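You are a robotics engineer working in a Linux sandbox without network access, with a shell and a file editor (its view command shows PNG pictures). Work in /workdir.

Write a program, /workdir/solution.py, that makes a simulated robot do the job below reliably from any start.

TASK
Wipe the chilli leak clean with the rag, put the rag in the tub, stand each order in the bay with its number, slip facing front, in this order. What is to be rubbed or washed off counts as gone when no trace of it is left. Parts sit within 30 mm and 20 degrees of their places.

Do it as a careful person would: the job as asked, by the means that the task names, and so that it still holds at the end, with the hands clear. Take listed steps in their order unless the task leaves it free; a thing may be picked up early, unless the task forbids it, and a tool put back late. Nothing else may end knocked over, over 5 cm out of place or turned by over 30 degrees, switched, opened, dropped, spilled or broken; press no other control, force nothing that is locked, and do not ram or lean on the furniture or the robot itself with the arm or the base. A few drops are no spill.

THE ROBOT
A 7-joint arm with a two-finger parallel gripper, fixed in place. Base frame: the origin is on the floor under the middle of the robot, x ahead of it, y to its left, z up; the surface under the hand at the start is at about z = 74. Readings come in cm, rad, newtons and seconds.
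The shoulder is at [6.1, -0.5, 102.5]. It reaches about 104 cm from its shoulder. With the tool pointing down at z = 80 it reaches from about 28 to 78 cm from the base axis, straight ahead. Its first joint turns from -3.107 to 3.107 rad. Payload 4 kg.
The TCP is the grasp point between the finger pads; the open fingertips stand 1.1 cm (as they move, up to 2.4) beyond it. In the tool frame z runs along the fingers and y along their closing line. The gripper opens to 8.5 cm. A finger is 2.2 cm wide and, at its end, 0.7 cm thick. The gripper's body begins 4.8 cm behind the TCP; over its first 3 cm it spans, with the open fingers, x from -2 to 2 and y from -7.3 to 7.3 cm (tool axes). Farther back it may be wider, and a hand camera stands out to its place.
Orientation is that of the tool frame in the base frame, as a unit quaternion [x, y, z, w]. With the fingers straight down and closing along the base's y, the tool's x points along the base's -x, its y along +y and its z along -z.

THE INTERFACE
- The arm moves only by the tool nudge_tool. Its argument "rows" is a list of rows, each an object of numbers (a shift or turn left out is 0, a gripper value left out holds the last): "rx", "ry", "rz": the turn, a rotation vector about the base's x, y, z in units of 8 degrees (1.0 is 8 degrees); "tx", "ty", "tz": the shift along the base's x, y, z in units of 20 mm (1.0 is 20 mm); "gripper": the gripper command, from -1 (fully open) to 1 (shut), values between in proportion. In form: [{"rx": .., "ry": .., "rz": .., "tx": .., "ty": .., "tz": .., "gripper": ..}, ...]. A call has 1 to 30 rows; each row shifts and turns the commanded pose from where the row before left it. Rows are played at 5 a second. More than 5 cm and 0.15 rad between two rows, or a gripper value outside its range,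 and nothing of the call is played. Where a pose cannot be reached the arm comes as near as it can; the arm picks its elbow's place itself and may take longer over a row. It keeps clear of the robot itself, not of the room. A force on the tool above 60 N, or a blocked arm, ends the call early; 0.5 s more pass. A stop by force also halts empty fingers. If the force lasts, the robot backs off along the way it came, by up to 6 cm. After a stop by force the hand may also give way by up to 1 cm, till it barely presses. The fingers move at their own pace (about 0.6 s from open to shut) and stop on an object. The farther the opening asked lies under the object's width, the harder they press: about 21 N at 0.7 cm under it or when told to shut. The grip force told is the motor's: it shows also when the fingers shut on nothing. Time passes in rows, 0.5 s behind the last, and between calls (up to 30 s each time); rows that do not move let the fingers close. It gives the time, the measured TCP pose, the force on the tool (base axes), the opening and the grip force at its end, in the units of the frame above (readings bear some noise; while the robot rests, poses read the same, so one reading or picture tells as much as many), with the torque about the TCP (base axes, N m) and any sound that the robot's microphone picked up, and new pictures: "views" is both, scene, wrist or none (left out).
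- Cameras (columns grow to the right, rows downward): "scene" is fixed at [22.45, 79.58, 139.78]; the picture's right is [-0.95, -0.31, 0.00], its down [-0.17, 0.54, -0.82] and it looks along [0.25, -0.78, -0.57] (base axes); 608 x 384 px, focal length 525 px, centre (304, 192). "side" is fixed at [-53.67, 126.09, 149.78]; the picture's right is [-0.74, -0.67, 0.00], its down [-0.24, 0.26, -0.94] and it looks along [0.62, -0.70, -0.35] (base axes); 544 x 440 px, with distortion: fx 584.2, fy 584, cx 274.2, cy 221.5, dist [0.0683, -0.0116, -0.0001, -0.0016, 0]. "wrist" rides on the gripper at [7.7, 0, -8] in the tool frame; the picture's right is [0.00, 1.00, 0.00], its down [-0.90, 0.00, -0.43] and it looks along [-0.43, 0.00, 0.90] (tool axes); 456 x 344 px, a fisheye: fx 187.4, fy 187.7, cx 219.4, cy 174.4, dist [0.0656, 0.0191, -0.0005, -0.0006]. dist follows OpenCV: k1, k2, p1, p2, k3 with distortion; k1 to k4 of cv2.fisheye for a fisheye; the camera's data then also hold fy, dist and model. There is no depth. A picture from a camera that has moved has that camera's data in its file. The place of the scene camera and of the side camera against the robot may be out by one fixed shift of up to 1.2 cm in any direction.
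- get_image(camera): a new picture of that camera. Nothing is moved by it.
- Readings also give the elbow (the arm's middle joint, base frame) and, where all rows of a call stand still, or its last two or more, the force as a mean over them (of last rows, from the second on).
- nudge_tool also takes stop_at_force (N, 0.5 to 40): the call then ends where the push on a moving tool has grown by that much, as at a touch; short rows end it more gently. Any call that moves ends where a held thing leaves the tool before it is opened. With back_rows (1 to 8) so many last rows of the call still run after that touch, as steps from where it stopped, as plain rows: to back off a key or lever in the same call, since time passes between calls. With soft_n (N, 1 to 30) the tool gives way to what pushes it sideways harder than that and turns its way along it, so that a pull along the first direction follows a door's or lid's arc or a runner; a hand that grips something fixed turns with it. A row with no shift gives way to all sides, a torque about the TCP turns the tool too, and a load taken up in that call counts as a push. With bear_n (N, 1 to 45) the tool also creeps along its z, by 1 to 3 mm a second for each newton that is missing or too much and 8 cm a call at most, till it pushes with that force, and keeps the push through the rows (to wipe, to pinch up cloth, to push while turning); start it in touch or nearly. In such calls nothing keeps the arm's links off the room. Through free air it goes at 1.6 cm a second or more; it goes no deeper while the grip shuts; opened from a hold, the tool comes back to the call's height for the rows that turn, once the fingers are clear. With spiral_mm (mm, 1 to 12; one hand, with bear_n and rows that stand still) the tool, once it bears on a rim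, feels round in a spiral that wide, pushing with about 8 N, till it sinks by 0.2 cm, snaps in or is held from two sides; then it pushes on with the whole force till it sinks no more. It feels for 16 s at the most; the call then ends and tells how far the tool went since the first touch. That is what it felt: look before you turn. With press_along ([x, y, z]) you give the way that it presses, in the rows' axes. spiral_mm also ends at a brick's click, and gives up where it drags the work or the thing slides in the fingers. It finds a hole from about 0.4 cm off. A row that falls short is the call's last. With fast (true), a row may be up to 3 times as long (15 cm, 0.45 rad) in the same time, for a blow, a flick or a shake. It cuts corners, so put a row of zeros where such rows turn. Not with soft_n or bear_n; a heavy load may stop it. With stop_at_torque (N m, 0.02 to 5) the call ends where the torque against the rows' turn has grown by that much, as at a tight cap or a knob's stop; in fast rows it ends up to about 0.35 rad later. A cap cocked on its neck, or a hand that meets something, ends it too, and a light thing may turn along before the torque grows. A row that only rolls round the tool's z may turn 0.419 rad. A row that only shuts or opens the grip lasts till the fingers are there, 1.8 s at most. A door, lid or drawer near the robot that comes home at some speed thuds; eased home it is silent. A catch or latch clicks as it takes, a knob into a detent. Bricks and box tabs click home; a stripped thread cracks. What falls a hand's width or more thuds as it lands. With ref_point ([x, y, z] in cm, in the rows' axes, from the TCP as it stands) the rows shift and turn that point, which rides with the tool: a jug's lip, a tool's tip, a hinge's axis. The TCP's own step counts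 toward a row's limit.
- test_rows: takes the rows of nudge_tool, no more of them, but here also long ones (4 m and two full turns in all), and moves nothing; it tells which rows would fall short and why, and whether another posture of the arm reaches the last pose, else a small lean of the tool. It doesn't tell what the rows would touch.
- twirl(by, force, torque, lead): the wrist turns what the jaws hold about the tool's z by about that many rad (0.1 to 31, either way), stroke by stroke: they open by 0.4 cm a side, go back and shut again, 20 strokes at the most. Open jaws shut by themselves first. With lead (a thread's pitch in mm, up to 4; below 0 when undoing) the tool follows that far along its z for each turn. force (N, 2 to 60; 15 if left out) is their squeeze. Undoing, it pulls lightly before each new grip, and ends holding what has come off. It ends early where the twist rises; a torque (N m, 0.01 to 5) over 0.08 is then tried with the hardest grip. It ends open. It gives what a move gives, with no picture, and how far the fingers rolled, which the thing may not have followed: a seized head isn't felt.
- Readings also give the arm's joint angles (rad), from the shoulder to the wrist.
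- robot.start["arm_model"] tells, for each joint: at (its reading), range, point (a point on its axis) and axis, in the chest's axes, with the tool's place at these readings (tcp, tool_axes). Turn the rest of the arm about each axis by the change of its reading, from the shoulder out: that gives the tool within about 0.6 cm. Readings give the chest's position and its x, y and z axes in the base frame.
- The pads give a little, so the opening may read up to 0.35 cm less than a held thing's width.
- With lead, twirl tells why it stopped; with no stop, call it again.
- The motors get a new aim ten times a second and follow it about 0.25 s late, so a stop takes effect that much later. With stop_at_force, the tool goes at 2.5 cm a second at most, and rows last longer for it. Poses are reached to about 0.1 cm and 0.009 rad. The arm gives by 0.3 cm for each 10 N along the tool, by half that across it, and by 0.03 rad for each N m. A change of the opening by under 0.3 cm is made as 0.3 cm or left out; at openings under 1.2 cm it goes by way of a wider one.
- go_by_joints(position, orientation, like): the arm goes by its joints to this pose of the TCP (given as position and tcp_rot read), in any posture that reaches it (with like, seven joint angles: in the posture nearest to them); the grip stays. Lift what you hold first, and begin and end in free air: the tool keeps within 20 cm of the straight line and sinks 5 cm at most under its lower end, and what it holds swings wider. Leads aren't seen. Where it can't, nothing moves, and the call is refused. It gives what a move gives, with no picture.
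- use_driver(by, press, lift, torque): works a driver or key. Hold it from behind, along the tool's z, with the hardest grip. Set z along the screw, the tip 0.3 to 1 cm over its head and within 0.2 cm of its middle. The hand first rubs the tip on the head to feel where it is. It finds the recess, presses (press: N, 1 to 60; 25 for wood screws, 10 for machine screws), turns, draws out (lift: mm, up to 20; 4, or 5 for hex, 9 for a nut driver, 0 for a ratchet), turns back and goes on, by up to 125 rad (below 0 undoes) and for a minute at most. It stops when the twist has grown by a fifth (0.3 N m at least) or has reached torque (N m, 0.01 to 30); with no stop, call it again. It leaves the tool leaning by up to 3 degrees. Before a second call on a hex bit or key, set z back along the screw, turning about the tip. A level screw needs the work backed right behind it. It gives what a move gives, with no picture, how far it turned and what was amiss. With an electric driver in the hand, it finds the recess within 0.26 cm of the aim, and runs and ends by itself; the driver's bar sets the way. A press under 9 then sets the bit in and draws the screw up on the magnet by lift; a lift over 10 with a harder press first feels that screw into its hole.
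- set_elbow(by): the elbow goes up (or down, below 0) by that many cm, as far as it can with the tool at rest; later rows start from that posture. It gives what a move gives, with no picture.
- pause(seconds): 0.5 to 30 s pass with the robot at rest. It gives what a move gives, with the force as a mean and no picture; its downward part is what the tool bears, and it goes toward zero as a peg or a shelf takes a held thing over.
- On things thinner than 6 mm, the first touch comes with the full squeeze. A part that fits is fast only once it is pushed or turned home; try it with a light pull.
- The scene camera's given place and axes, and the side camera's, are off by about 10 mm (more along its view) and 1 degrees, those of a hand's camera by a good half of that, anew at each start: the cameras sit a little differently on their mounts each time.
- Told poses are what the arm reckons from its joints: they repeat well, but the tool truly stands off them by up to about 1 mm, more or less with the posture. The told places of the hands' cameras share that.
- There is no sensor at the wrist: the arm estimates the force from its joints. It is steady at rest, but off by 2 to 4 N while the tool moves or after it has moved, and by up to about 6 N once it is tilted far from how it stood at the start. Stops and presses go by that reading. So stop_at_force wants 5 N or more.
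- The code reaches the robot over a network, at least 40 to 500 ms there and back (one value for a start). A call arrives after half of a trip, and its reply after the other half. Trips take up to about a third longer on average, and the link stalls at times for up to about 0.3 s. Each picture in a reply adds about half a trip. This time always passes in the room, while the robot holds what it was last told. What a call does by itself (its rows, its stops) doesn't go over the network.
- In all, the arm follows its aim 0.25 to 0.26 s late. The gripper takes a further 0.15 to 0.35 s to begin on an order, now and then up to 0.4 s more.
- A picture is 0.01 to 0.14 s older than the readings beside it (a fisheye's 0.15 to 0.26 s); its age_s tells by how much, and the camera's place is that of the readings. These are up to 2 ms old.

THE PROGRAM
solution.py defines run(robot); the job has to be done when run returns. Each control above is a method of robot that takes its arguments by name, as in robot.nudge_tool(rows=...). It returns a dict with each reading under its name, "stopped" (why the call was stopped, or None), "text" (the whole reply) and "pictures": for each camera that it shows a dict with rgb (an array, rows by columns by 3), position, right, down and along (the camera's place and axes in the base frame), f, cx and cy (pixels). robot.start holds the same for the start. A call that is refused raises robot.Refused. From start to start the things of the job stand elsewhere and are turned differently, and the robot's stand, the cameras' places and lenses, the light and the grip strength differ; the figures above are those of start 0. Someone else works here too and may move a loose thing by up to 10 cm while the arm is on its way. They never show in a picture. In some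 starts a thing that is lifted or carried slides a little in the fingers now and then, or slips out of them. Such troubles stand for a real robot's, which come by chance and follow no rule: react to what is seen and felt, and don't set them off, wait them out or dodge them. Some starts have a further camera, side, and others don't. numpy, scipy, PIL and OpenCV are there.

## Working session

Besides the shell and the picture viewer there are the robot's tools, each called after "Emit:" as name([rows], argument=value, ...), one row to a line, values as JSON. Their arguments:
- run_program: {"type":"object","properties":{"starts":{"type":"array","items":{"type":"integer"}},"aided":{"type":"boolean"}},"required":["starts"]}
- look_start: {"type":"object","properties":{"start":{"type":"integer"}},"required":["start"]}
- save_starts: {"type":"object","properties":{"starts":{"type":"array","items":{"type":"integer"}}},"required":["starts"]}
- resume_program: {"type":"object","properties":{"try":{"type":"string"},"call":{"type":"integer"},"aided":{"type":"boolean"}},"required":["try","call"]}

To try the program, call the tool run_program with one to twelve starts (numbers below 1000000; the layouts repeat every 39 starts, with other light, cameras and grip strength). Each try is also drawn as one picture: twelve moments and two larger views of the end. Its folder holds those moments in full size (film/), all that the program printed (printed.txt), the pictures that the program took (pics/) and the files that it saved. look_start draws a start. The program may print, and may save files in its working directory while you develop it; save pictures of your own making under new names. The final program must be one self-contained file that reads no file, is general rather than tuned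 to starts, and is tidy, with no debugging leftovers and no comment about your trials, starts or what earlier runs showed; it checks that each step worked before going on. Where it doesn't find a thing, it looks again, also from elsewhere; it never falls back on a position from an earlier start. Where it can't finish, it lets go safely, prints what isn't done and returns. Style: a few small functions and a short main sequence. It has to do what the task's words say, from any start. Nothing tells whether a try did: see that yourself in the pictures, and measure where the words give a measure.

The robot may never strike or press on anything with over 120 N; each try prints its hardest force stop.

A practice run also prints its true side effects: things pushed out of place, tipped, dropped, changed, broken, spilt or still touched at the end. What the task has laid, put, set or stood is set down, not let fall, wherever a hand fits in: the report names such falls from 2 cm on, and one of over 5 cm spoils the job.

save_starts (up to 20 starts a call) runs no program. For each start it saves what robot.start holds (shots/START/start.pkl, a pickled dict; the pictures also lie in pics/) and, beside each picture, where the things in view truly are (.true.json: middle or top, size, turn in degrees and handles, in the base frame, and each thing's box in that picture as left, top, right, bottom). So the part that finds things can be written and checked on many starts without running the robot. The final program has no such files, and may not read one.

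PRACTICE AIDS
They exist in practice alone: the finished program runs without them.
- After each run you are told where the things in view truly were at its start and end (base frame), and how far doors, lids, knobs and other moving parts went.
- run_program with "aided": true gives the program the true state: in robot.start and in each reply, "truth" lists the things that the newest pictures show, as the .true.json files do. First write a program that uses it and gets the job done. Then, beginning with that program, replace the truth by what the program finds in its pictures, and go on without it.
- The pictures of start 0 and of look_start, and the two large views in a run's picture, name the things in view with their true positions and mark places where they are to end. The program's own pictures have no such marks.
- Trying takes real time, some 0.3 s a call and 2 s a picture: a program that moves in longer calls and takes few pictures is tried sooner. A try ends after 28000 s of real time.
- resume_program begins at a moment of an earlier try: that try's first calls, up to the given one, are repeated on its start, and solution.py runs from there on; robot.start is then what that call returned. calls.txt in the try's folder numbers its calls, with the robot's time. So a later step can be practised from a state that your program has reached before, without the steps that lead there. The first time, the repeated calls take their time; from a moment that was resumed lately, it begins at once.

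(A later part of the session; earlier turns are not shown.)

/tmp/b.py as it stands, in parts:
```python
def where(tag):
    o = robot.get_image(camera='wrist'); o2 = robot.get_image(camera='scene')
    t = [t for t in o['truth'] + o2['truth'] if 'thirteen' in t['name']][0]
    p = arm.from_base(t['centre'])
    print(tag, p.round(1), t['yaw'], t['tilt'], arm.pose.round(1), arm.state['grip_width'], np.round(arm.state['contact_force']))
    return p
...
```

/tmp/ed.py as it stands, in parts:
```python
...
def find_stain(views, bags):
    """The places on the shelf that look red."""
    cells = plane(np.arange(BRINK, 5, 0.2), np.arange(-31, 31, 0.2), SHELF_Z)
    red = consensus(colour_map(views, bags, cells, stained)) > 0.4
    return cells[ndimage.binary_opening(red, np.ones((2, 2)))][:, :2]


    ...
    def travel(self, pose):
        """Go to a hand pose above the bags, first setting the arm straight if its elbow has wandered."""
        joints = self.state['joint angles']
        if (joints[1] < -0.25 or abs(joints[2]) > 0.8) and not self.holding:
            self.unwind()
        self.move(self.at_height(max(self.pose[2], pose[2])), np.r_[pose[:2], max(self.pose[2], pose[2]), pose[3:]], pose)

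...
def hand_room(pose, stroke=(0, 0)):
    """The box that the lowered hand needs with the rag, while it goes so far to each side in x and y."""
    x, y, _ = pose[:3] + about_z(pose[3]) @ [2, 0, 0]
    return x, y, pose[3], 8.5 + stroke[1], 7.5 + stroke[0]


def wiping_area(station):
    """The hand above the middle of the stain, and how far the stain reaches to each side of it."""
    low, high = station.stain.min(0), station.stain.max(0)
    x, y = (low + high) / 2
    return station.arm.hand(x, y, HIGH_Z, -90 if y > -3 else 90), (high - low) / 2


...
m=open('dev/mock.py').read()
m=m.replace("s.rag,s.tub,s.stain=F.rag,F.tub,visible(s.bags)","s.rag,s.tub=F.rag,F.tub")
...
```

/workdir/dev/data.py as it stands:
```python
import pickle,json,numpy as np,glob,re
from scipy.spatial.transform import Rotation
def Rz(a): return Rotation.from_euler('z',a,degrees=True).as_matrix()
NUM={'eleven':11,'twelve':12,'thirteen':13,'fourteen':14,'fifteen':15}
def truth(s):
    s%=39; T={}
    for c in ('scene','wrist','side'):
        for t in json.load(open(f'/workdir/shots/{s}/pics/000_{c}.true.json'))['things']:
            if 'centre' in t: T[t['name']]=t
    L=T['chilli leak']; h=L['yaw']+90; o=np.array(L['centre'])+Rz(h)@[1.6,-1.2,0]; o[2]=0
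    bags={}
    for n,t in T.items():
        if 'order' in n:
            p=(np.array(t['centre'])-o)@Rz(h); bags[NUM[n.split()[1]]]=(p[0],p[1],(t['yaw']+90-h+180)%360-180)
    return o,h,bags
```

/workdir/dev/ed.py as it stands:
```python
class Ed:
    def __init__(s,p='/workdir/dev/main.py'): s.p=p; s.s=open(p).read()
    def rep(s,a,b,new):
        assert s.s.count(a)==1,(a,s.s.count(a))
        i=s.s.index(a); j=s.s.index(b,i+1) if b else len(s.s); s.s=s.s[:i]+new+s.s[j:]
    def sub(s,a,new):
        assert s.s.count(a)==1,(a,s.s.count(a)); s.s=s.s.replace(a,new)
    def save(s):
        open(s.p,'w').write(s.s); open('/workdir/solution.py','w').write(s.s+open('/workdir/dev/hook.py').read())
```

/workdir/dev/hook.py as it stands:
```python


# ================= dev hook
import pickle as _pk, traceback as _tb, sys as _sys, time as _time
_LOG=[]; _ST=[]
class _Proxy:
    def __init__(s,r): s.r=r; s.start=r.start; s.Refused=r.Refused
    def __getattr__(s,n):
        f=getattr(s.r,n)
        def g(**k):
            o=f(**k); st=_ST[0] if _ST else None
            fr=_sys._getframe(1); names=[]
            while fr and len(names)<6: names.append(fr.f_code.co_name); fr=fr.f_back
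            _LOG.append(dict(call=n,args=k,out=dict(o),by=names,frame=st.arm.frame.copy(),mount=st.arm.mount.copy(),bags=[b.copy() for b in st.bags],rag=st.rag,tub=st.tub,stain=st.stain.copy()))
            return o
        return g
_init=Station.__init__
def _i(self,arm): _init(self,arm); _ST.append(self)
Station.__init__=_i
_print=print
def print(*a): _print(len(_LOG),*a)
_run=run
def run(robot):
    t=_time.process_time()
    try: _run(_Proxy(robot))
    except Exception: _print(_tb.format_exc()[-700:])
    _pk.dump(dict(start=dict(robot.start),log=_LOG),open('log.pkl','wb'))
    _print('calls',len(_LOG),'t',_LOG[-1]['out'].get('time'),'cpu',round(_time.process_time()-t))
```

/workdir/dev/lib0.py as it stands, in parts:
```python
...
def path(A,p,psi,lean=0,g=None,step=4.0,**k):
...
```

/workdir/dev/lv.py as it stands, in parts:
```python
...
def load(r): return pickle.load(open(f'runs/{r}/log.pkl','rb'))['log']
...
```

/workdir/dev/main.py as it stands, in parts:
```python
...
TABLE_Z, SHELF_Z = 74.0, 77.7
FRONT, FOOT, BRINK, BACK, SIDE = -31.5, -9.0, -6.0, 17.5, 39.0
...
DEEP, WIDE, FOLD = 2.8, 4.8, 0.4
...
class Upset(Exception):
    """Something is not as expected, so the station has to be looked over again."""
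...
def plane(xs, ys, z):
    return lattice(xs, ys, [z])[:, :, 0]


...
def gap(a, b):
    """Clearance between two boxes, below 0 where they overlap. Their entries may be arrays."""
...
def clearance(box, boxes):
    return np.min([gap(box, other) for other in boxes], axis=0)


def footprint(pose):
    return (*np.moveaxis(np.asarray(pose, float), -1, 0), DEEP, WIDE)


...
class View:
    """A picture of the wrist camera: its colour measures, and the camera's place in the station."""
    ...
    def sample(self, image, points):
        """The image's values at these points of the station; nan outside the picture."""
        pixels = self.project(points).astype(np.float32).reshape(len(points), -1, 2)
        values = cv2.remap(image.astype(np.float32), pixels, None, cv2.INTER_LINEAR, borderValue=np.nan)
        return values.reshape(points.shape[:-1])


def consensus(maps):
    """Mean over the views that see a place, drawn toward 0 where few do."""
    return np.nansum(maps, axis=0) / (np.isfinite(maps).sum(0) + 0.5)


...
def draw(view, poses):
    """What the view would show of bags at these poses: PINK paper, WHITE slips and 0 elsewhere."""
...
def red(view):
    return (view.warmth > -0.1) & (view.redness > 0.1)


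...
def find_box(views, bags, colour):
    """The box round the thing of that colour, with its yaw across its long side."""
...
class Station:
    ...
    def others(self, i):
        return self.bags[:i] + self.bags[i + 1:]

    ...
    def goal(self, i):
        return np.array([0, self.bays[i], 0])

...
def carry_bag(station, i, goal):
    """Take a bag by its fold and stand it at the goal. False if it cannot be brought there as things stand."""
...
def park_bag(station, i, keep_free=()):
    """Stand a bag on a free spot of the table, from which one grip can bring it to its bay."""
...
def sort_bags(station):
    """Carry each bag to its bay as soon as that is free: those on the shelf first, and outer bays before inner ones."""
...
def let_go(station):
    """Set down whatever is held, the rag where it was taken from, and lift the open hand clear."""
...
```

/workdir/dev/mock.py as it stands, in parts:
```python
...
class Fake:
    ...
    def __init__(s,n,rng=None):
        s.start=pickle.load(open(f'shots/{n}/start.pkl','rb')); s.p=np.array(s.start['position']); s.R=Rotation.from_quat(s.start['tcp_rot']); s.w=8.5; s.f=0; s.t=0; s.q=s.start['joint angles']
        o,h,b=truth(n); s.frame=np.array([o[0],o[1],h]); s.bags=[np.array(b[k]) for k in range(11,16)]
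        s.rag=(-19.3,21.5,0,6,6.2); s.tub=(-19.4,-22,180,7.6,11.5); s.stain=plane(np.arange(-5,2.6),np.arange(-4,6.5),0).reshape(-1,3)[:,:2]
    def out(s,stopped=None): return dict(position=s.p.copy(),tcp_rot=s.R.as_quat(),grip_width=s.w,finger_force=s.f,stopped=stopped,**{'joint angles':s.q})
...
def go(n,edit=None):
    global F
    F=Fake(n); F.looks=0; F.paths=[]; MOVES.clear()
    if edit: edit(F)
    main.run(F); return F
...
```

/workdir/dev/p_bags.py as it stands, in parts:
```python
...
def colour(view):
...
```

View /tmp/o.png

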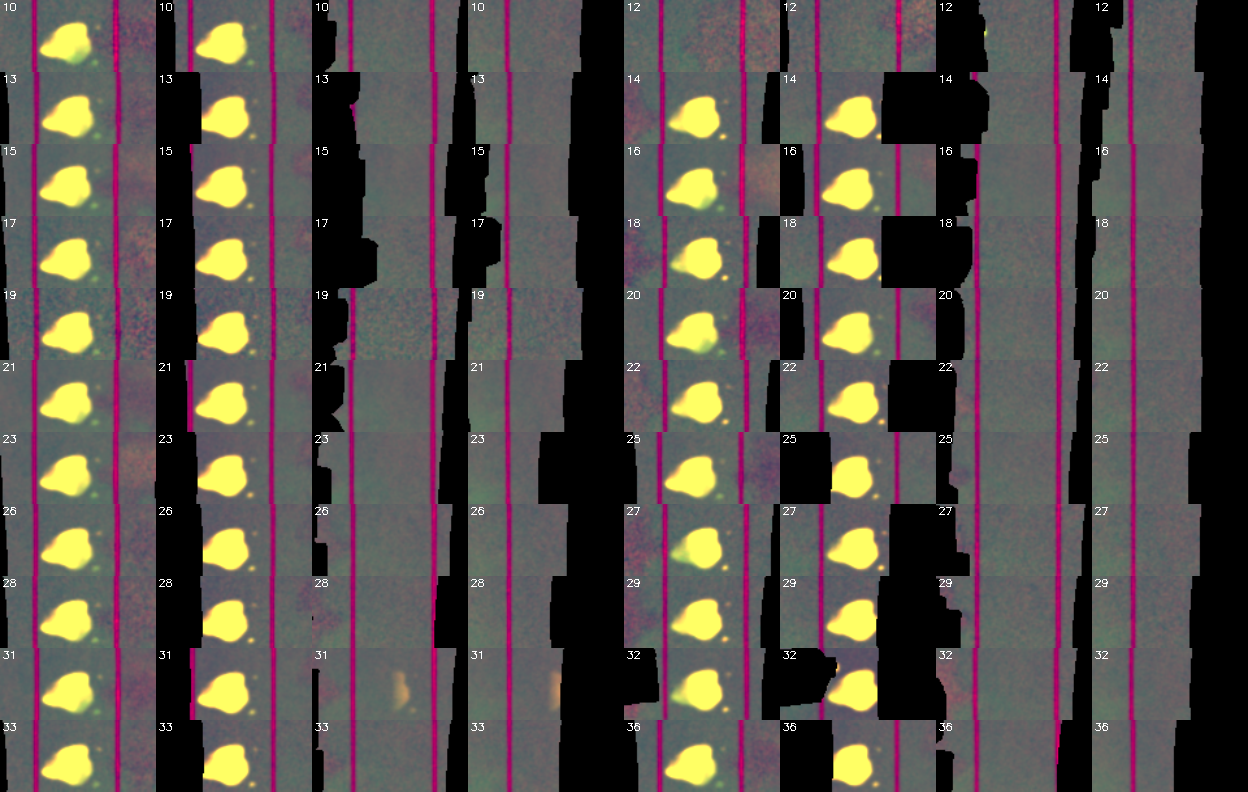

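```bash
cd /workdir; python - <<'EOF'
import sys; sys.path.insert(0,'dev')
from ed import Ed
e=Ed()
e.rep('def red(view):','def find_box(','''def past_bags(view, bags, image, cells):
    """The image's values at the cells that the view sees past the bags; nan at the others."""
    free = view.known & (cv2.dilate(draw(view, bags), np.ones((9, 9))) == 0)
    return view.sample(np.where(free, image, np.nan), cells)


def find_patch(views, bags, colour):
    """The places of the largest patch of a colour, at about the height of the rag's top and the tub's rim."""
    cells = plane(np.arange(FRONT - 4, BACK, 0.5), np.arange(-SIDE - 4, SIDE + 4, 0.5), SHELF_Z - 0.5)
    patches = ndimage.label(consensus([past_bags(view, bags, colour(view), cells) for view in views]) > 0.5)[0]
    return cells[patches == np.bincount(patches.ravel(), minlength=2)[1:].argmax() + 1][:, :2]


''')
e.rep('def find_stain(','THINGS = ','''def find_stain(views, bags):
    """The places on the shelf that look both redder and warmer than the rest of it."""
    cells = plane(np.arange(BRINK, 5, 0.2), np.arange(-31, 31, 0.2), SHELF_Z)
    maps = np.array([[past_bags(view, bags, image, cells) for image in (view.redness, view.warmth)] for view in views])
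    tint = (maps - np.nanmedian(maps, axis=(2, 3), keepdims=True)).min(1)
    return cells[ndimage.binary_opening(consensus(tint.clip(0, 0.15)) > 0.035, np.ones((2, 2)))][:, :2]


''')
e.save()
EOF
cat > dev/tr2.py <<'EOF'
import sys,glob; sys.path.insert(0,'dev')
from lv import *
for d in sorted(sum([glob.glob(f'runs/{p}*') for p in sys.argv[1:]],[]),key=lambda d:int(d.split('start')[1])):
    L=load(d[5:]); pics=[i for i,e in enumerate(L) if e['call']=='get_image' and 'look_for_stain' in e['by']]; out=[]
    for a,b in zip(pics[::2],pics[1::2]):
        held='make_room' not in L[a]['by']
        s=find_stain([View(L[i]['out']['pictures']['wrist'],L[i]['frame'],L[i]['mount'],held) for i in (a,b)],L[a]['bags'])
        s=s[abs(s[:,1]-1)<11]
        out.append(('R' if held else '')+(f'{a}:{len(s)} x{s[:,0].min():.1f},{s[:,0].max():.1f} y{s[:,1].min():.1f},{s[:,1].max():.1f}' if len(s) else '0'))
    print(d[5:],' | '.join(out))
EOF
python dev/tr2.py 017 014 011
```

```text
011_start1 31:770 x-5.0,1.2 y-2.8,5.2 | 46:900 x-5.0,1.2 y-2.0,5.6 | 61:923 x-4.8,1.6 y-3.8,4.8 | R0
011_start2 31:918 x-5.2,1.4 y-3.6,5.0 | 48:897 x-4.8,1.6 y-1.8,6.0 | 63:910 x-5.2,1.4 y-3.6,5.0 | R0
011_start3 33:903 x-4.8,1.8 y-3.8,4.8 | 49:908 x-5.0,1.4 y-2.2,5.6 | 64:906 x-5.0,1.4 y-2.2,5.6 | R0
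011_start4 31:921 x-5.0,1.4 y-2.8,5.6 | 46:913 x-5.0,1.4 y-2.2,5.6 | 61:907 x-5.0,1.4 y-2.2,5.6 | R0
011_start5 31:920 x-5.0,1.4 y-2.8,5.6 | 46:904 x-5.0,1.4 y-2.2,5.6 | 61:896 x-5.0,1.4 y-2.2,5.6 | R0
011_start6 31:914 x-5.2,1.4 y-3.6,5.0 | 46:930 x-5.2,1.4 y-3.6,5.0 | 61:919 x-4.8,1.6 y-2.6,6.0 | R0
011_start7 31:894 x-4.6,1.6 y-1.8,6.0 | 46:895 x-4.6,1.6 y-1.8,6.0 | 61:913 x-5.2,1.4 y-3.6,5.0 | R0
011_start8 33:920 x-4.8,1.6 y-3.8,4.8 | 48:896 x-5.0,1.6 y-3.8,4.6 | 63:912 x-5.0,1.4 y-2.2,5.6 | R0
011_start9 33:936 x-4.8,1.6 y-2.6,6.2 | 49:916 x-4.6,1.6 y-1.8,6.2 | 64:935 x-5.0,1.4 y-3.6,5.0 | R0
014_start10 31:908 x-4.6,1.6 y-1.8,6.0 | 46:889 x-4.6,1.6 y-1.8,6.0 | 61:892 x-4.6,1.6 y-1.8,6.0 | R0
011_start11 31:922 x-4.6,1.6 y-2.6,6.0 | 46:900 x-4.6,1.6 y-2.0,5.8 | 61:902 x-4.6,1.6 y-2.0,5.8 | R0
014_start12 31:926 x-5.2,1.4 y-3.6,5.0 | 48:919 x-4.6,1.8 y-2.4,6.0 | 63:928 x-5.2,1.4 y-3.6,5.0 | R0 | R0 | R0 | 0 | R0
014_start13 31:937 x-4.6,1.8 y-4.0,4.8 | 46:946 x-4.8,2.0 y-3.8,5.6 | 61:928 x-5.0,1.4 y-2.2,5.6 | R0
014_start14 31:927 x-4.6,1.8 y-2.6,6.0 | 46:901 x-4.4,1.8 y-1.8,6.0 | 61:928 x-5.2,1.4 y-3.4,5.2 | R0
014_start15 31:920 x-5.0,1.4 y-2.2,5.8 | 76:917 x-5.2,1.4 y-3.4,5.0 | 91:909 x-4.6,1.8 y-1.8,6.0 | R0
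014_start16 31:908 x-5.0,1.4 y-2.2,5.6 | 72:881 x-4.8,1.4 y-2.2,5.6 | 87:895 x-5.0,1.4 y-2.2,5.6 | R0
014_start17 31:904 x-5.2,1.4 y-3.6,5.0 | 46:911 x-5.2,1.4 y-3.6,5.0 | 63:905 x-4.8,1.6 y-1.8,6.0 | R0
014_start18 57:911 x-5.0,1.4 y-2.2,5.6 | 72:907 x-5.0,1.4 y-2.2,5.6 | 89:917 x-4.8,1.8 y-3.8,4.8 | R0
014_start19 31:885 x-4.8,1.6 y-3.8,4.8 | 46:894 x-4.8,1.6 y-3.8,4.8 | 61:921 x-5.0,1.4 y-2.2,5.6 | R0
014_start20 31:908 x-4.6,1.8 y-1.8,6.0 | 76:885 x-4.8,1.4 y-2.2,5.6 | 91:883 x-4.8,1.4 y-2.2,5.6 | R0
014_start21 31:927 x-4.8,1.6 y-2.6,6.0 | 46:923 x-4.6,1.6 y-2.0,6.0 | 61:919 x-4.6,1.6 y-2.0,6.0 | R0
014_start22 31:917 x-5.0,1.4 y-3.0,5.6 | 46:915 x-4.8,1.8 y-3.8,4.8 | 61:921 x-4.8,1.8 y-4.0,4.8 | R0
017_start23 67:931 x-4.8,1.6 y-2.8,6.0 | 84:914 x-4.8,1.6 y-2.6,6.0 | R0
017_start25 36:942 x-5.0,1.6 y-3.8,5.6 | 53:938 x-4.8,1.6 y-3.8,6.8 | 70:933 x-5.0,1.4 y-2.8,5.8 | R0
017_start26 35:929 x-5.0,2.0 y-4.0,5.4 | 53:926 x-5.0,1.4 y-2.8,5.8 | 70:920 x-5.0,1.4 y-2.8,5.8 | R0
017_start27 33:908 x-5.0,1.4 y-3.8,4.8 | 50:908 x-5.0,1.4 y-3.8,4.8 | 67:906 x-5.0,1.4 y-3.8,4.8 | R0
017_start28 33:932 x-5.0,1.4 y-2.8,5.8 | 50:926 x-5.0,1.4 y-2.6,5.8 | 67:919 x-5.0,1.4 y-2.6,5.8 | R0
017_start29 35:916 x-5.0,1.6 y-3.8,4.8 | 52:912 x-4.8,1.4 y-2.8,5.8 | 69:925 x-5.0,1.6 y-3.8,4.8 | R0
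017_start31 32:931 x-5.0,1.4 y-3.0,5.6 | 49:912 x-5.0,1.4 y-2.2,5.6 | 66:910 x-5.0,1.4 y-2.2,5.6 | R86:89 x-3.4,0.8 y-2.6,-1.4
017_start32 32:911 x-4.6,2.4 y-3.8,4.6 | 49:911 x-4.6,1.8 y-3.8,4.6 | R0
017_start33 34:846 x-5.0,2.6 y-3.8,4.4 | 51:927 x-5.0,1.4 y-3.0,5.6 | 68:914 x-5.0,1.4 y-2.8,5.6 | R0
017_start36 33:910 x-5.0,1.4 y-2.8,5.8 | 50:909 x-5.0,1.4 y-2.8,5.8 | 67:907 x-5.0,1.4 y-2.8,5.8 | R0
```

```bash
cd /workdir; python - <<'EOF'
import sys; sys.path.insert(0,'dev')
from ed import Ed
e=Ed()
e.sub('"""The hand above the middle of the stain, and how far the stain reaches to each side of it."""','"""The hand above the middle of the stain, and how far it rubs to each side of that in x and y."""')
e.sub("-90 if y > -3 else 90), (high - low) / 2","-90 if y > -3 else 90), np.maximum((high - low) / 2 + [-1, 1.5], [1, 6])")
e.sub("((-5, 14), (-2, 20))","((-5, 14), (-2, 18))")
e.rep("    above, reach = wiping_area(station)","    arm.travel(above)",'''    above, stroke = wiping_area(station)
    if clearance(hand_room(above, stroke), map(footprint, station.bags)) < 0:
        raise Upset('a bag stands too near the stain')
    xs = above[0] + np.linspace(-1, 1, 2 + int(stroke[0])) * stroke[0]
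    ends = above[1] + np.array([1, -1, 1]) * stroke[1]
''')
e.save()
EOF
sed -i 's/np.arange(-5,2.6),np.arange(-4,6.5)/np.arange(-5,2.1),np.arange(-4,6.5)/' dev/mock.py
python - <<'EOF'
import sys; sys.path.insert(0,'dev')
import mock; from mock import *
F=go(0); print(MOVES)
for p,b,i in F.paths: print(11+i,' '.join('%.0f,%.0f'%tuple(q[:2]) for q in p))
from data import truth
B=np.array([[truth(n)[2][k] for k in range(11,16)] for n in range(39)])
print(B.min(0),B.max(0))
EOF
python dev/mock.py 2>&1 | cut -c1-250
```

```text
['14>(-25,-3.5) 11>90 l0 s2 r2.2', '15>(-25,8.0) 93>90 l0 s1 r1.9', '11>(-17,-3.5) 94>90 l0 s2 r2.4', '13>(0,0.0) 91>90 l0 s0 r2.3', '12>(0,12.5) -27>-90 l0 s6 r1.5', '11>(0,25.0) 90>90 l0 s1 r2.4', '15>(0,-25.0) 90>90 l0 s4 r1.3', '14>(0,-12.5) 90>90 l0 s4 r1.3']
14 -2,-2 -4,-3 -6,-3 -8,-3 -10,-3 -12,-3 -14,-3 -16,-3 -18,-2 -18,-2 -20,-2 -22,-2 -24,-2 -25,-4
15 -1,8 -3,8 -5,8 -7,8 -9,8 -11,8 -13,8 -15,8 -17,8 -19,8 -21,8 -23,8 -25,8
11 -0,-14 -0,-12 -0,-10 -2,-8 -2,-6 -2,-4 -4,-3 -6,-3 -8,-3 -10,-3 -12,-3 -14,-3 -17,-4
13 1,22 0,20 0,18 0,16 0,14 0,12 0,10 0,8 0,6 0,4 0,2 0,0
12 -2,-27 -2,-25 -2,-23 -2,-21 -2,-19 -2,-17 -2,-15 -2,-13 -4,-11 -6,-9 -8,-7 -8,-5 -8,-3 -9,-1 -10,1 -10,3 -10,5 -10,7 -10,9 -10,11 -8,12 -6,12 -4,12 -2,12 0,12
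11 -17,-4 -16,-2 -16,0 -16,2 -16,4 -16,6 -16,8 -15,10 -15,12 -15,14 -15,16 -15,18 -15,20 -15,22 -13,24 -11,25 -9,25 -7,25 -5,25 -3,25 0,25
15 -25,8 -23,9 -21,9 -19,9 -17,8 -16,6 -16,4 -16,2 -15,0 -13,-2 -11,-3 -9,-4 -7,-5 -7,-7 -7,-9 -6,-11 -4,-12 -2,-13 -2,-15 -2,-17 -2,-19 -2,-21 -2,-23 0,-25
14 -25,-4 -23,-3 -21,-3 -19,-3 -17,-3 -15,-3 -13,-3 -11,-3 -9,-4 -7,-5 -7,-7 -7,-9 -6,-11 -4,-12 -2,-12 0,-12
[[  -2.6  -16.8 -178. ]
 [  -3.9  -29.1 -174. ]
 [  -4.    22.5 -178. ]
 [  -3.4   -3.5 -108. ]
 [  -3.2    8.1 -171. ]] [[  2.2  -6.8 105. ]
 [  1.2 -21.7 172. ]
 [  2.2  29.4 147. ]
 [  1.2   4.  148. ]
 [  1.   16.  177. ]]
0 8 t340 1.3 51 1
1 8 t350 0.5 51 1
2 8 t349 0.6 51 1
3 8 t354 1.3 51 1
4 8 t334 0.6 51 1
5 8 t347 1.2 51 1
6 8 t336 1.3 51 1
7 8 t344 1.3 51 1
8 8 t341 1.3 51 1
9 8 t362 1.3 51 1
10 8 t328 1.0 51 1
11 8 t341 1.3 51 1
12 8 t356 1.3 51 1
13 8 t336 1.3 51 0
14 8 t339 1.3 51 0
15 8 t332 0.5 51 1
16 8 t343 1.3 51 1
17 8 t339 1.3 51 1
18 8 t350 0.8 51 1
19 8 t341 1.3 51 1
20 8 t343 0.7 51 1
21 8 t334 1.3 51 0
22 8 t361 1.3 51 1
23 8 t337 0.8 51 1
24 8 t341 1.1 51 1
25 8 t356 0.7 51 1
26 8 t343 0.6 51 1
27 8 t334 1.0 51 0
28 8 t329 1.0 51 1
29 8 t352 1.3 51 1
30 8 t351 0.8 51 1
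31 8 t340 1.3 51 1
32 8 t335 1.1 51 0
33 8 t338 0.9 51 1
34 8 t351 0.9 51 1
35 8 t336 1.0 51 1
36 8 t353 1.3 51 1
37 8 t347 1.3 51 1
38 8 t337 1.0 51 0
```

```bash
cd /workdir; cat > dev/band.py <<'EOF'
import sys; sys.path.insert(0,'dev')
import mock; from mock import *
tot=[]
for n in range(39):
    F=go(n); b=l=0; r=9
    for p,bags,i in F.paths:
        q=np.concatenate([np.linspace(a,c,10,endpoint=False) for a,c in zip(p[:-1],p[1:])]); b+=((q[:,0]>-8.7)&(q[:,0]<-5)).sum()/10; l+=len(p)
        r=min(r,clearance((p[:,0],p[:,1],p[:,3]+90,DEEP,WIDE),map(footprint,bags[:i]+bags[i+1:])).min())
    tot.append((len(F.paths),b,l,r,F.t))
    if n<2 or 'X' in MOVES: print(n,[m.split(' ')[0] for m in MOVES])
tot=np.array(tot); print(tot.mean(0),tot.max(0),tot.min(0))
EOF
python dev/band.py; cp dev/main.py dev/main_v2.py
python - <<'EOF'
import sys; sys.path.insert(0,'dev')
from ed import Ed
e=Ed()
e.rep('def sort_bags(station):','def let_go(','''def sort_bags(station):
    """Fill the bays from the tub's side, where the way in is narrowest. A bag in the way goes home or aside."""
    for _ in range(3 * len(station.bags)):
        astray = sorted(station.astray(), key=lambda i: abs(station.bays[i] - station.tub[1]))
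        if not astray:
            return
        blocking = station.in_bay_of(astray[0])
        ready = [i for i in blocking or astray if not station.in_bay_of(i)]
        if not any(carry_bag(station, i, station.goal(i)) for i in ready):
            park_bag(station, (blocking or astray)[0])


''')
e.sub('''    def rag_in_tub(self):''','''    def in_bay_of(self, i):
        return [k for k, bag in enumerate(self.bags) if k != i and gap(footprint(bag), footprint(self.goal(i))) < 1]

    def rag_in_tub(self):''')
e.save()
EOF
python dev/band.py
```

```text
0 ['14>(-25,-3.5)', '15>(-25,8.0)', '11>(-17,-3.5)', '13>(0,0.0)', '12>(0,12.5)', '11>(0,25.0)', '15>(0,-25.0)', '14>(0,-12.5)']
1 ['14>(-25,-3.5)', '15>(-25,8.0)', '11>(-17,-3.5)', '12>(0,12.5)', '13>(0,0.0)', '11>(0,25.0)', '15>(0,-25.0)', '14>(0,-12.5)']
[  8.   19.8 138.8   1.3 343.1] [  8.   22.3 153.    1.3 362. ] [  8.   19.5 131.    1.  327.8]
0 ['14>(-25,-3.5)', '15>(-25,8.0)', '11>(-17,-3.5)', '12>(-25,20.0)', '15>(0,-25.0)', '14>(0,-12.5)', '13>(0,0.0)', '12>(0,12.5)', '11>(0,25.0)']
1 ['14>(-25,-3.5)', '15>(-25,8.0)', '11>(-17,-3.5)', '12>(0,12.5)', '15>(0,-25.0)', '14>(0,-12.5)', '13>(0,0.0)', '11>(0,25.0)']
[  8.1  14.8 148.1   1.6 344.8] [  9.   15.1 177.    1.9 368. ] [  8.   14.7 137.    1.  328.4]
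```

Emit:
run_program(starts=[37,39,140,241,342,443,544,645,746,847,948,1049], aided=true)

```text
start 37: the program ran to its end; ended at 397 s after 192 calls; force stops 0; side effects: none; picture: runs/018_start37/film.png
truly, at the start (base frame, cm): rag middle [41.8, -10.6, 75.2], its own corners [[43.2, -2.8, 74.3], [42.0, -3.2, 74.9], [40.1, -2.0, 74.3], [41.9, -2.2, 75.8]], 31% lying open; chilli leak middle [39.3, -37.6, 77.8], turned -135.0 degrees; tub top [10.8, -41.2, 74.4], turned -135.0 degrees; order eleven bag middle [30.1, -48.0, 86.8], turned -130.0 degrees; order twelve bag middle [21.9, -57.3, 86.8], turned -140.0 degrees; order thirteen bag middle [57.3, -21.9, 86.8], turned -132.0 degrees; order fourteen bag middle [39.7, -38.0, 86.8], turned -160.0 degrees; order fifteen bag middle [47.0, -27.7, 86.8], turned 54.0 degrees; tub middle [10.8, -41.2, 75.8], turned -135.0 degrees
truly, at the end (base frame, cm): rag middle [11.2, -41.2, 76.8], its own corners [[6.5, -46.2, 75.2], [8.1, -46.0, 74.7], [10.4, -47.4, 74.7], [9.2, -48.5, 76.9]], 22% lying open; tub top [10.8, -41.2, 74.4], turned -135.0 degrees; order eleven bag middle [57.4, -22.4, 86.8], turned -135.0 degrees; order twelve bag middle [48.4, -31.1, 86.8], turned -135.0 degrees; order thirteen bag middle [39.4, -40.0, 86.8], turned -135.0 degrees; order fourteen bag middle [30.8, -48.9, 86.8], turned -135.0 degrees; order fifteen bag middle [22.2, -57.4, 86.8], turned -135.0 degrees
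calls 192 t None cpu 9

start 39: the program ran to its end; ended at 400 s after 206 calls; force stops 0; side effects: none; picture: runs/018_start39/film.png
truly, at the start (base frame, cm): rag middle [42.0, 32.1, 75.2], its own corners [[37.5, 38.6, 74.3], [37.0, 37.5, 74.9], [34.8, 37.0, 74.3], [36.2, 38.1, 75.8]], 31% lying open; chilli leak middle [59.4, 11.2, 77.8], turned -90.0 degrees; tub top [41.8, -11.5, 74.4], turned -90.0 degrees; order eleven bag middle [60.9, -4.4, 86.8], turned -86.0 degrees; order twelve bag middle [59.5, -16.6, 86.8], turned -27.0 degrees; order thirteen bag middle [61.8, 32.5, 86.8], turned -89.0 degrees; order fourteen bag middle [59.5, 7.6, 86.8], turned -169.0 degrees; order fifteen bag middle [60.4, 18.1, 86.8], turned -87.0 degrees; tub middle [41.8, -11.5, 75.8], turned -90.0 degrees
truly, at the end (base frame, cm): rag middle [41.9, -10.8, 76.8], its own corners [[42.8, -17.6, 75.1], [43.4, -17.0, 75.2], [45.1, -16.9, 74.7], [44.0, -18.0, 76.9]], 22% lying open; chilli leak middle [59.4, 11.2, 77.8], turned -90.0 degrees; tub top [41.8, -11.5, 74.4], turned -90.0 degrees; order eleven bag middle [61.2, 34.7, 86.8], turned -90.0 degrees; order twelve bag middle [61.2, 23.1, 86.8], turned -90.0 degrees; order thirteen bag middle [61.2, 9.7, 86.8], turned -90.0 degrees; order fourteen bag middle [61.1, -2.8, 86.8], turned -90.0 degrees; order fifteen bag middle [61.3, -15.3, 86.8], turned -90.0 degrees
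calls 206 t None cpu 9

start 140: the program ran to its end; ended at 418 s after 191 calls; force stops 0; side effects: none; picture: runs/018_start140/film.png
truly, at the start (base frame, cm): rag middle [47.0, 37.1, 75.2], its own corners [[42.5, 43.6, 74.3], [42.0, 42.5, 74.9], [39.8, 42.0, 74.3], [41.2, 43.1, 75.8]], 31% lying open; chilli leak middle [64.4, 16.2, 77.8], turned -90.0 degrees; tub top [46.8, -6.5, 74.4], turned -90.0 degrees; order eleven bag middle [66.0, -1.1, 86.8], turned 170.0 degrees; order twelve bag middle [63.5, -11.5, 86.8], turned -167.0 degrees; order thirteen bag middle [65.9, 37.6, 86.8], turned -176.0 degrees; order fourteen bag middle [66.1, 15.6, 86.8], turned -86.0 degrees; order fifteen bag middle [65.3, 27.7, 86.8], turned -86.0 degrees
truly, at the end (base frame, cm): rag middle [47.6, -5.8, 76.7], its own corners [[48.5, -12.2, 74.7], [49.2, -11.1, 74.7], [52.0, -10.5, 74.7], [51.3, -12.6, 77.6]], 22% lying open; chilli leak middle [64.4, 16.2, 77.8], turned -90.0 degrees; tub top [46.8, -6.5, 74.4], turned -90.0 degrees; order eleven bag middle [66.3, 40.3, 86.8], turned -91.0 degrees; order twelve bag middle [66.3, 27.3, 86.8], turned -90.0 degrees; order thirteen bag middle [66.2, 14.7, 86.8], turned -90.0 degrees; order fourteen bag middle [66.0, 2.2, 86.8], turned -90.0 degrees; order fifteen bag middle [66.2, -10.2, 86.8], turned -90.0 degrees
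calls 191 t None cpu 9

start 241: the program ran to its end; ended at 455 s after 191 calls; force stops 0; side effects: none; picture: runs/018_start241/film.png
truly, at the start (base frame, cm): rag middle [42.0, 27.1, 75.2], its own corners [[37.5, 33.6, 74.3], [37.0, 32.5, 74.9], [34.8, 32.0, 74.3], [36.2, 33.1, 75.8]], 31% lying open; chilli leak middle [59.4, 6.2, 77.8], turned -90.0 degrees; tub top [41.8, -16.5, 74.4], turned -90.0 degrees; order eleven bag middle [60.0, -8.9, 86.8], turned 9.0 degrees; order twelve bag middle [58.4, -22.6, 86.8], turned -86.0 degrees; order thirteen bag middle [57.6, 29.4, 86.8], turned -9.0 degrees; order fourteen bag middle [61.6, 6.4, 86.8], turned -91.0 degrees; order fifteen bag middle [60.2, 18.9, 86.8], turned -86.0 degrees; tub middle [41.8, -16.5, 75.8], turned -90.0 degrees
truly, at the end (base frame, cm): rag middle [41.9, -16.0, 76.8], its own corners [[43.0, -22.8, 75.2], [44.0, -21.8, 74.7], [46.2, -21.2, 74.7], [44.5, -23.1, 76.5]], 21% lying open; chilli leak middle [59.4, 6.2, 77.8], turned -90.0 degrees; tub top [41.8, -16.5, 74.4], turned -90.0 degrees; order eleven bag middle [60.8, 30.4, 86.8], turned -89.0 degrees; order twelve bag middle [61.2, 17.6, 86.8], turned -90.0 degrees; order thirteen bag middle [61.1, 5.4, 86.8], turned -90.0 degrees; order fourteen bag middle [61.2, -7.6, 86.8], turned -90.0 degrees; order fifteen bag middle [61.4, -20.1, 86.8], turned -90.0 degrees
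calls 191 t None cpu 9

start 342: the program ran to its end; ended at 603 s after 365 calls; force stops 0; side effects: none; picture: runs/018_start342/film.png
truly, at the start (base frame, cm): rag middle [37.0, 27.1, 75.2], its own corners [[32.5, 33.6, 74.3], [32.0, 32.5, 74.9], [29.8, 32.0, 74.3], [31.2, 33.1, 75.8]], 31% lying open; chilli leak middle [54.4, 6.2, 77.8], turned -90.0 degrees; tub top [36.8, -16.5, 74.4], turned -90.0 degrees; order eleven bag middle [55.5, -6.0, 86.8], turned 15.0 degrees; order twelve bag middle [55.7, -17.4, 86.8], turned -9.0 degrees; order thirteen bag middle [55.2, 31.6, 86.8], turned 137.0 degrees; order fourteen bag middle [55.7, 6.0, 86.8], turned -159.0 degrees; order fifteen bag middle [55.6, 19.0, 86.8], turned -83.0 degrees
truly, at the end (base frame, cm): rag middle [36.6, 27.2, 75.2], its own corners [[32.4, 33.7, 74.3], [31.9, 32.6, 74.8], [29.6, 32.4, 74.3], [31.0, 33.5, 75.8]], 31% lying open; chilli leak middle [54.4, 6.2, 77.8], turned -90.0 degrees; tub top [36.8, -16.5, 74.4], turned -90.0 degrees; order eleven bag middle [39.2, 2.6, 83.1], turned -90.0 degrees; order twelve bag middle [55.7, -17.4, 86.8], turned -9.0 degrees; order thirteen bag middle [55.2, 31.6, 86.8], turned 137.0 degrees; order fourteen bag middle [31.2, 1.9, 83.1], turned -90.0 degrees; order fifteen bag middle [33.9, 16.5, 77.0], turned -96.0 degrees
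61 Looking again: stopped in row 9: the held thing left the tool; the commanded pose is now the measured one
83 Looking again: order 15 is not where it should be
108 Looking again: order 15 is not where it should be
131 Looking again: order 15 is not where it should be
156 Looking again: order 15 is not where it should be
179 Looking again: order 15 is not where it should be
204 Looking again: order 15 is not where it should be
227 Looking again: order 15 is not where it should be
252 Looking again: order 15 is not where it should be
274 Looking again: order 15 is not where it should be
295 Looking again: order 15 is not where it should be
316 Looking again: order 15 is not where it should be
341 Looking again: order 15 is not where it should be
364 Looking again: order 15 is not where it should be
365 Not done: wiping the leak, putting the rag in the tub, standing the orders in their bays
calls 365 t 602.5 cpu 32

start 443: the program ran to its end; ended at 388 s after 195 calls; force stops 0; side effects: none; picture: runs/018_start443/film.png
truly, at the start (base frame, cm): rag middle [47.0, 32.1, 75.2], its own corners [[42.5, 38.6, 74.3], [42.0, 37.5, 74.9], [39.8, 37.0, 74.3], [41.2, 38.1, 75.8]], 31% lying open; chilli leak middle [64.4, 11.2, 77.8], turned -90.0 degrees; tub top [46.8, -11.5, 74.4], turned -90.0 degrees; order eleven bag middle [65.6, -6.6, 86.8], turned -84.0 degrees; order twelve bag middle [66.5, -19.0, 86.8], turned -82.0 degrees; order thirteen bag middle [66.7, 34.3, 86.8], turned -90.0 degrees; order fourteen bag middle [66.5, 9.1, 86.8], turned -94.0 degrees; order fifteen bag middle [65.2, 22.5, 86.8], turned -88.0 degrees
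truly, at the end (base frame, cm): rag middle [47.1, -11.0, 76.7], its own corners [[48.4, -17.8, 75.2], [49.2, -16.7, 75.1], [51.4, -16.6, 74.7], [49.5, -18.0, 76.3]], 21% lying open; chilli leak middle [64.4, 11.2, 77.8], turned -90.0 degrees; tub top [46.8, -11.5, 74.4], turned -90.0 degrees; order eleven bag middle [66.3, 34.8, 86.8], turned -90.0 degrees; order twelve bag middle [65.9, 22.6, 86.8], turned -90.0 degrees; order thirteen bag middle [66.3, 9.9, 86.8], turned -90.0 degrees; order fourteen bag middle [66.2, -2.6, 86.8], turned -90.0 degrees; order fifteen bag middle [66.3, -15.1, 86.8], turned -90.0 degrees
calls 195 t None cpu 9

start 544: the program ran to its end; ended at 434 s after 190 calls; force stops 0; side effects: none; picture: runs/018_start544/film.png
truly, at the start (base frame, cm): rag middle [41.8, -10.6, 75.2], its own corners [[43.2, -2.8, 74.3], [42.0, -3.2, 74.9], [40.1, -2.0, 74.3], [41.9, -2.2, 75.8]], 31% lying open; chilli leak middle [39.3, -37.6, 77.8], turned -135.0 degrees; tub top [10.8, -41.2, 74.4], turned -135.0 degrees; order eleven bag middle [30.1, -48.0, 86.8], turned -130.0 degrees; order twelve bag middle [21.9, -57.3, 86.8], turned -140.0 degrees; order thirteen bag middle [57.3, -21.9, 86.8], turned -132.0 degrees; order fourteen bag middle [39.7, -38.0, 86.8], turned -160.0 degrees; order fifteen bag middle [46.9, -27.7, 86.8], turned 54.0 degrees; tub middle [10.8, -41.2, 75.8], turned -135.0 degrees
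truly, at the end (base frame, cm): rag middle [11.4, -41.3, 76.8], its own corners [[7.0, -46.0, 74.8], [8.9, -47.2, 74.8], [10.7, -47.9, 74.7], [9.7, -48.7, 76.8]], 22% lying open; tub top [10.8, -41.2, 74.4], turned -135.0 degrees; order eleven bag middle [57.5, -22.2, 86.8], turned -135.0 degrees; order twelve bag middle [48.5, -31.0, 86.8], turned -135.0 degrees; order thirteen bag middle [39.6, -40.2, 86.8], turned -135.0 degrees; order fourteen bag middle [30.9, -48.9, 86.8], turned -135.0 degrees; order fifteen bag middle [22.2, -57.6, 86.8], turned -135.0 degrees
calls 190 t None cpu 9

start 645: the program ran to its end; ended at 442 s after 223 calls; force stops 0; side effects: none; picture: runs/018_start645/film.png
truly, at the start (base frame, cm): rag middle [47.0, 32.1, 75.2], its own corners [[42.5, 38.6, 74.3], [42.0, 37.4, 74.9], [39.8, 36.9, 74.3], [41.2, 38.1, 75.8]], 31% lying open; chilli leak middle [64.4, 11.2, 77.8], turned -90.0 degrees; tub top [46.8, -11.5, 74.4], turned -90.0 degrees; order eleven bag middle [66.3, -2.1, 86.8], turned -86.0 degrees; order twelve bag middle [66.0, -15.0, 86.8], turned -95.0 degrees; order thirteen bag middle [62.2, 34.8, 86.8], turned -104.0 degrees; order fourteen bag middle [66.7, 10.6, 86.8], turned -94.0 degrees; order fifteen bag middle [66.0, 22.5, 86.8], turned -85.0 degrees; tub middle [46.8, -11.5, 75.8], turned -90.0 degrees
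truly, at the end (base frame, cm): rag middle [47.1, -11.5, 76.6], its own corners [[46.9, -18.2, 75.1], [49.1, -17.6, 74.9], [52.0, -16.9, 74.7], [50.0, -18.1, 75.6]], 22% lying open; chilli leak middle [64.4, 11.2, 77.8], turned -90.0 degrees; tub top [46.8, -11.5, 74.4], turned -90.0 degrees; order eleven bag middle [66.1, 35.0, 86.8], turned -90.0 degrees; order twelve bag middle [66.1, 22.7, 86.8], turned -90.0 degrees; order thirteen bag middle [66.3, 10.0, 86.8], turned -90.0 degrees; order fourteen bag middle [66.1, -2.4, 86.8], turned -90.0 degrees; order fifteen bag middle [66.3, -14.9, 86.8], turned -90.0 degrees; tub middle [46.8, -11.5, 75.8], turned -90.0 degrees
31 Looking again: order 14 is not where it should be
calls 223 t None cpu 12

start 746: the program ran to its end; ended at 439 s after 190 calls; force stops 0; side effects: none; picture: runs/018_start746/film.png
truly, at the start (base frame, cm): rag middle [37.0, 27.1, 75.2], its own corners [[32.5, 33.6, 74.3], [32.0, 32.5, 74.9], [29.8, 32.0, 74.3], [31.2, 33.1, 75.8]], 31% lying open; chilli leak middle [54.4, 6.2, 77.8], turned -90.0 degrees; tub top [36.8, -16.5, 74.4], turned -90.0 degrees; order eleven bag middle [56.9, -8.9, 86.8], turned -89.0 degrees; order twelve bag middle [54.6, -21.8, 86.8], turned 38.0 degrees; order thirteen bag middle [56.5, 28.8, 86.8], turned -78.0 degrees; order fourteen bag middle [55.1, 4.0, 86.8], turned -83.0 degrees; order fifteen bag middle [55.4, 16.8, 86.8], turned -81.0 degrees
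truly, at the end (base frame, cm): rag middle [37.1, -16.0, 76.6], its own corners [[37.2, -22.9, 74.8], [38.7, -21.9, 74.8], [41.4, -21.2, 74.7], [39.5, -22.7, 75.9]], 21% lying open; tub top [36.8, -16.5, 74.4], turned -90.0 degrees; order eleven bag middle [56.2, 30.0, 86.8], turned -90.0 degrees; order twelve bag middle [56.3, 17.9, 86.8], turned -90.0 degrees; order thirteen bag middle [56.1, 4.8, 86.8], turned -90.0 degrees; order fourteen bag middle [56.2, -6.7, 86.8], turned -90.0 degrees; order fifteen bag middle [56.1, -20.2, 86.8], turned -90.0 degrees
calls 190 t None cpu 9

start 847: the program ran to its end; ended at 430 s after 192 calls; force stops 0; side effects: none; picture: runs/018_start847/film.png
truly, at the start (base frame, cm): rag middle [42.0, 37.1, 75.2], its own corners [[37.5, 43.6, 74.3], [37.0, 42.5, 74.9], [34.8, 42.0, 74.3], [36.2, 43.1, 75.8]], 31% lying open; chilli leak middle [59.4, 16.2, 77.8], turned -90.0 degrees; tub top [41.8, -6.5, 74.4], turned -90.0 degrees; order eleven bag middle [61.6, 1.6, 86.8], turned -91.0 degrees; order twelve bag middle [59.2, -10.8, 86.8], turned 171.0 degrees; order thirteen bag middle [63.2, 40.9, 86.8], turned -90.0 degrees; order fourteen bag middle [61.0, 15.0, 86.8], turned -93.0 degrees; order fifteen bag middle [59.8, 26.5, 86.8], turned -86.0 degrees; tub middle [41.8, -6.5, 75.8], turned -90.0 degrees
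truly, at the end (base frame, cm): rag middle [42.1, -6.4, 76.2], its own corners [[43.3, -13.3, 75.4], [44.8, -12.4, 75.1], [47.5, -12.3, 74.7], [45.9, -13.0, 75.5]], 25% lying open; chilli leak middle [59.4, 16.2, 77.8], turned -90.0 degrees; tub top [41.8, -6.5, 74.4], turned -90.0 degrees; order eleven bag middle [61.1, 40.2, 86.8], turned -90.0 degrees; order twelve bag middle [61.3, 27.4, 86.8], turned -90.0 degrees; order thirteen bag middle [61.1, 14.7, 86.8], turned -90.0 degrees; order fourteen bag middle [61.2, 2.4, 86.8], turned -90.0 degrees; order fifteen bag middle [61.2, -9.9, 86.8], turned -90.0 degrees
calls 192 t None cpu 10

start 948: the program ran to its end; ended at 609 s after 292 calls; force stops 0; side effects: none; picture: runs/018_start948/film.png
truly, at the start (base frame, cm): rag middle [42.0, 17.1, 75.2], its own corners [[37.5, 23.6, 74.3], [37.0, 22.5, 74.9], [34.8, 22.0, 74.3], [36.2, 23.1, 75.8]], 31% lying open; chilli leak middle [59.4, -3.8, 77.8], turned -90.0 degrees; tub top [41.8, -26.5, 74.4], turned -90.0 degrees; order eleven bag middle [58.7, -15.6, 86.8], turned 166.0 degrees; order twelve bag middle [59.9, -30.5, 86.8], turned -100.0 degrees; order thirteen bag middle [58.5, 21.5, 86.8], turned 129.0 degrees; order fourteen bag middle [59.1, -3.4, 86.8], turned 19.0 degrees; order fifteen bag middle [61.8, 8.9, 86.8], turned -89.0 degrees
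truly, at the end (base frame, cm): rag middle [41.3, -26.3, 76.8], its own corners [[40.8, -33.7, 76.8], [42.1, -32.0, 75.5], [43.4, -32.4, 74.7], [43.3, -32.7, 76.1]], 20% lying open; tub top [41.8, -26.5, 74.4], turned -90.0 degrees; order eleven bag middle [61.0, 21.0, 86.8], turned -90.0 degrees; order twelve bag middle [61.1, 7.8, 86.8], turned -90.0 degrees; order thirteen bag middle [61.2, -4.6, 86.8], turned -89.0 degrees; order fourteen bag middle [61.3, -17.6, 86.8], turned -90.0 degrees; order fifteen bag middle [61.1, -30.2, 86.8], turned -90.0 degrees; tub middle [41.8, -26.5, 75.8], turned -90.0 degrees
31 Looking again: order 14 is not where it should be
97 Looking again: order 15 is not where it should be
238 Looking again: order 11 is not where it should be
268 Looking again: the tub is not where it was
calls 292 t None cpu 17

start 1049: the program ran to its end; ended at 440 s after 231 calls; force stops 0; side effects: none; picture: runs/018_start1049/film.png
truly, at the start (base frame, cm): rag middle [37.0, 27.1, 75.2], its own corners [[32.5, 33.6, 74.3], [32.0, 32.5, 74.9], [29.8, 32.0, 74.3], [31.2, 33.1, 75.8]], 31% lying open; chilli leak middle [54.4, 6.2, 77.8], turned -90.0 degrees; tub top [36.8, -16.5, 74.4], turned -90.0 degrees; order eleven bag middle [54.9, -7.5, 86.8], turned -85.0 degrees; order twelve bag middle [56.0, -20.0, 86.8], turned -95.0 degrees; order thirteen bag middle [54.7, 30.5, 86.8], turned -177.0 degrees; order fourteen bag middle [56.3, 6.2, 86.8], turned -87.0 degrees; order fifteen bag middle [53.5, 16.4, 86.8], turned 173.0 degrees; tub middle [36.8, -16.5, 75.8], turned -90.0 degrees
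truly, at the end (base frame, cm): rag middle [37.1, -16.4, 76.7], its own corners [[36.6, -23.4, 75.0], [38.2, -22.4, 74.7], [41.1, -21.9, 74.7], [39.8, -23.2, 76.2]], 20% lying open; chilli leak middle [54.4, 6.2, 77.8], turned -90.0 degrees; tub top [36.8, -16.5, 74.4], turned -90.0 degrees; order eleven bag middle [56.2, 30.2, 86.8], turned -90.0 degrees; order twelve bag middle [56.2, 17.7, 86.8], turned -90.0 degrees; order thirteen bag middle [56.3, 4.5, 86.8], turned -90.0 degrees; order fourteen bag middle [56.3, -7.3, 86.8], turned -90.0 degrees; order fifteen bag middle [56.2, -20.5, 86.8], turned -90.0 degrees; tub middle [36.8, -16.5, 75.8], turned -90.0 degrees
34 Looking again: order 14 is not where it should be
calls 231 t None cpu 12
```

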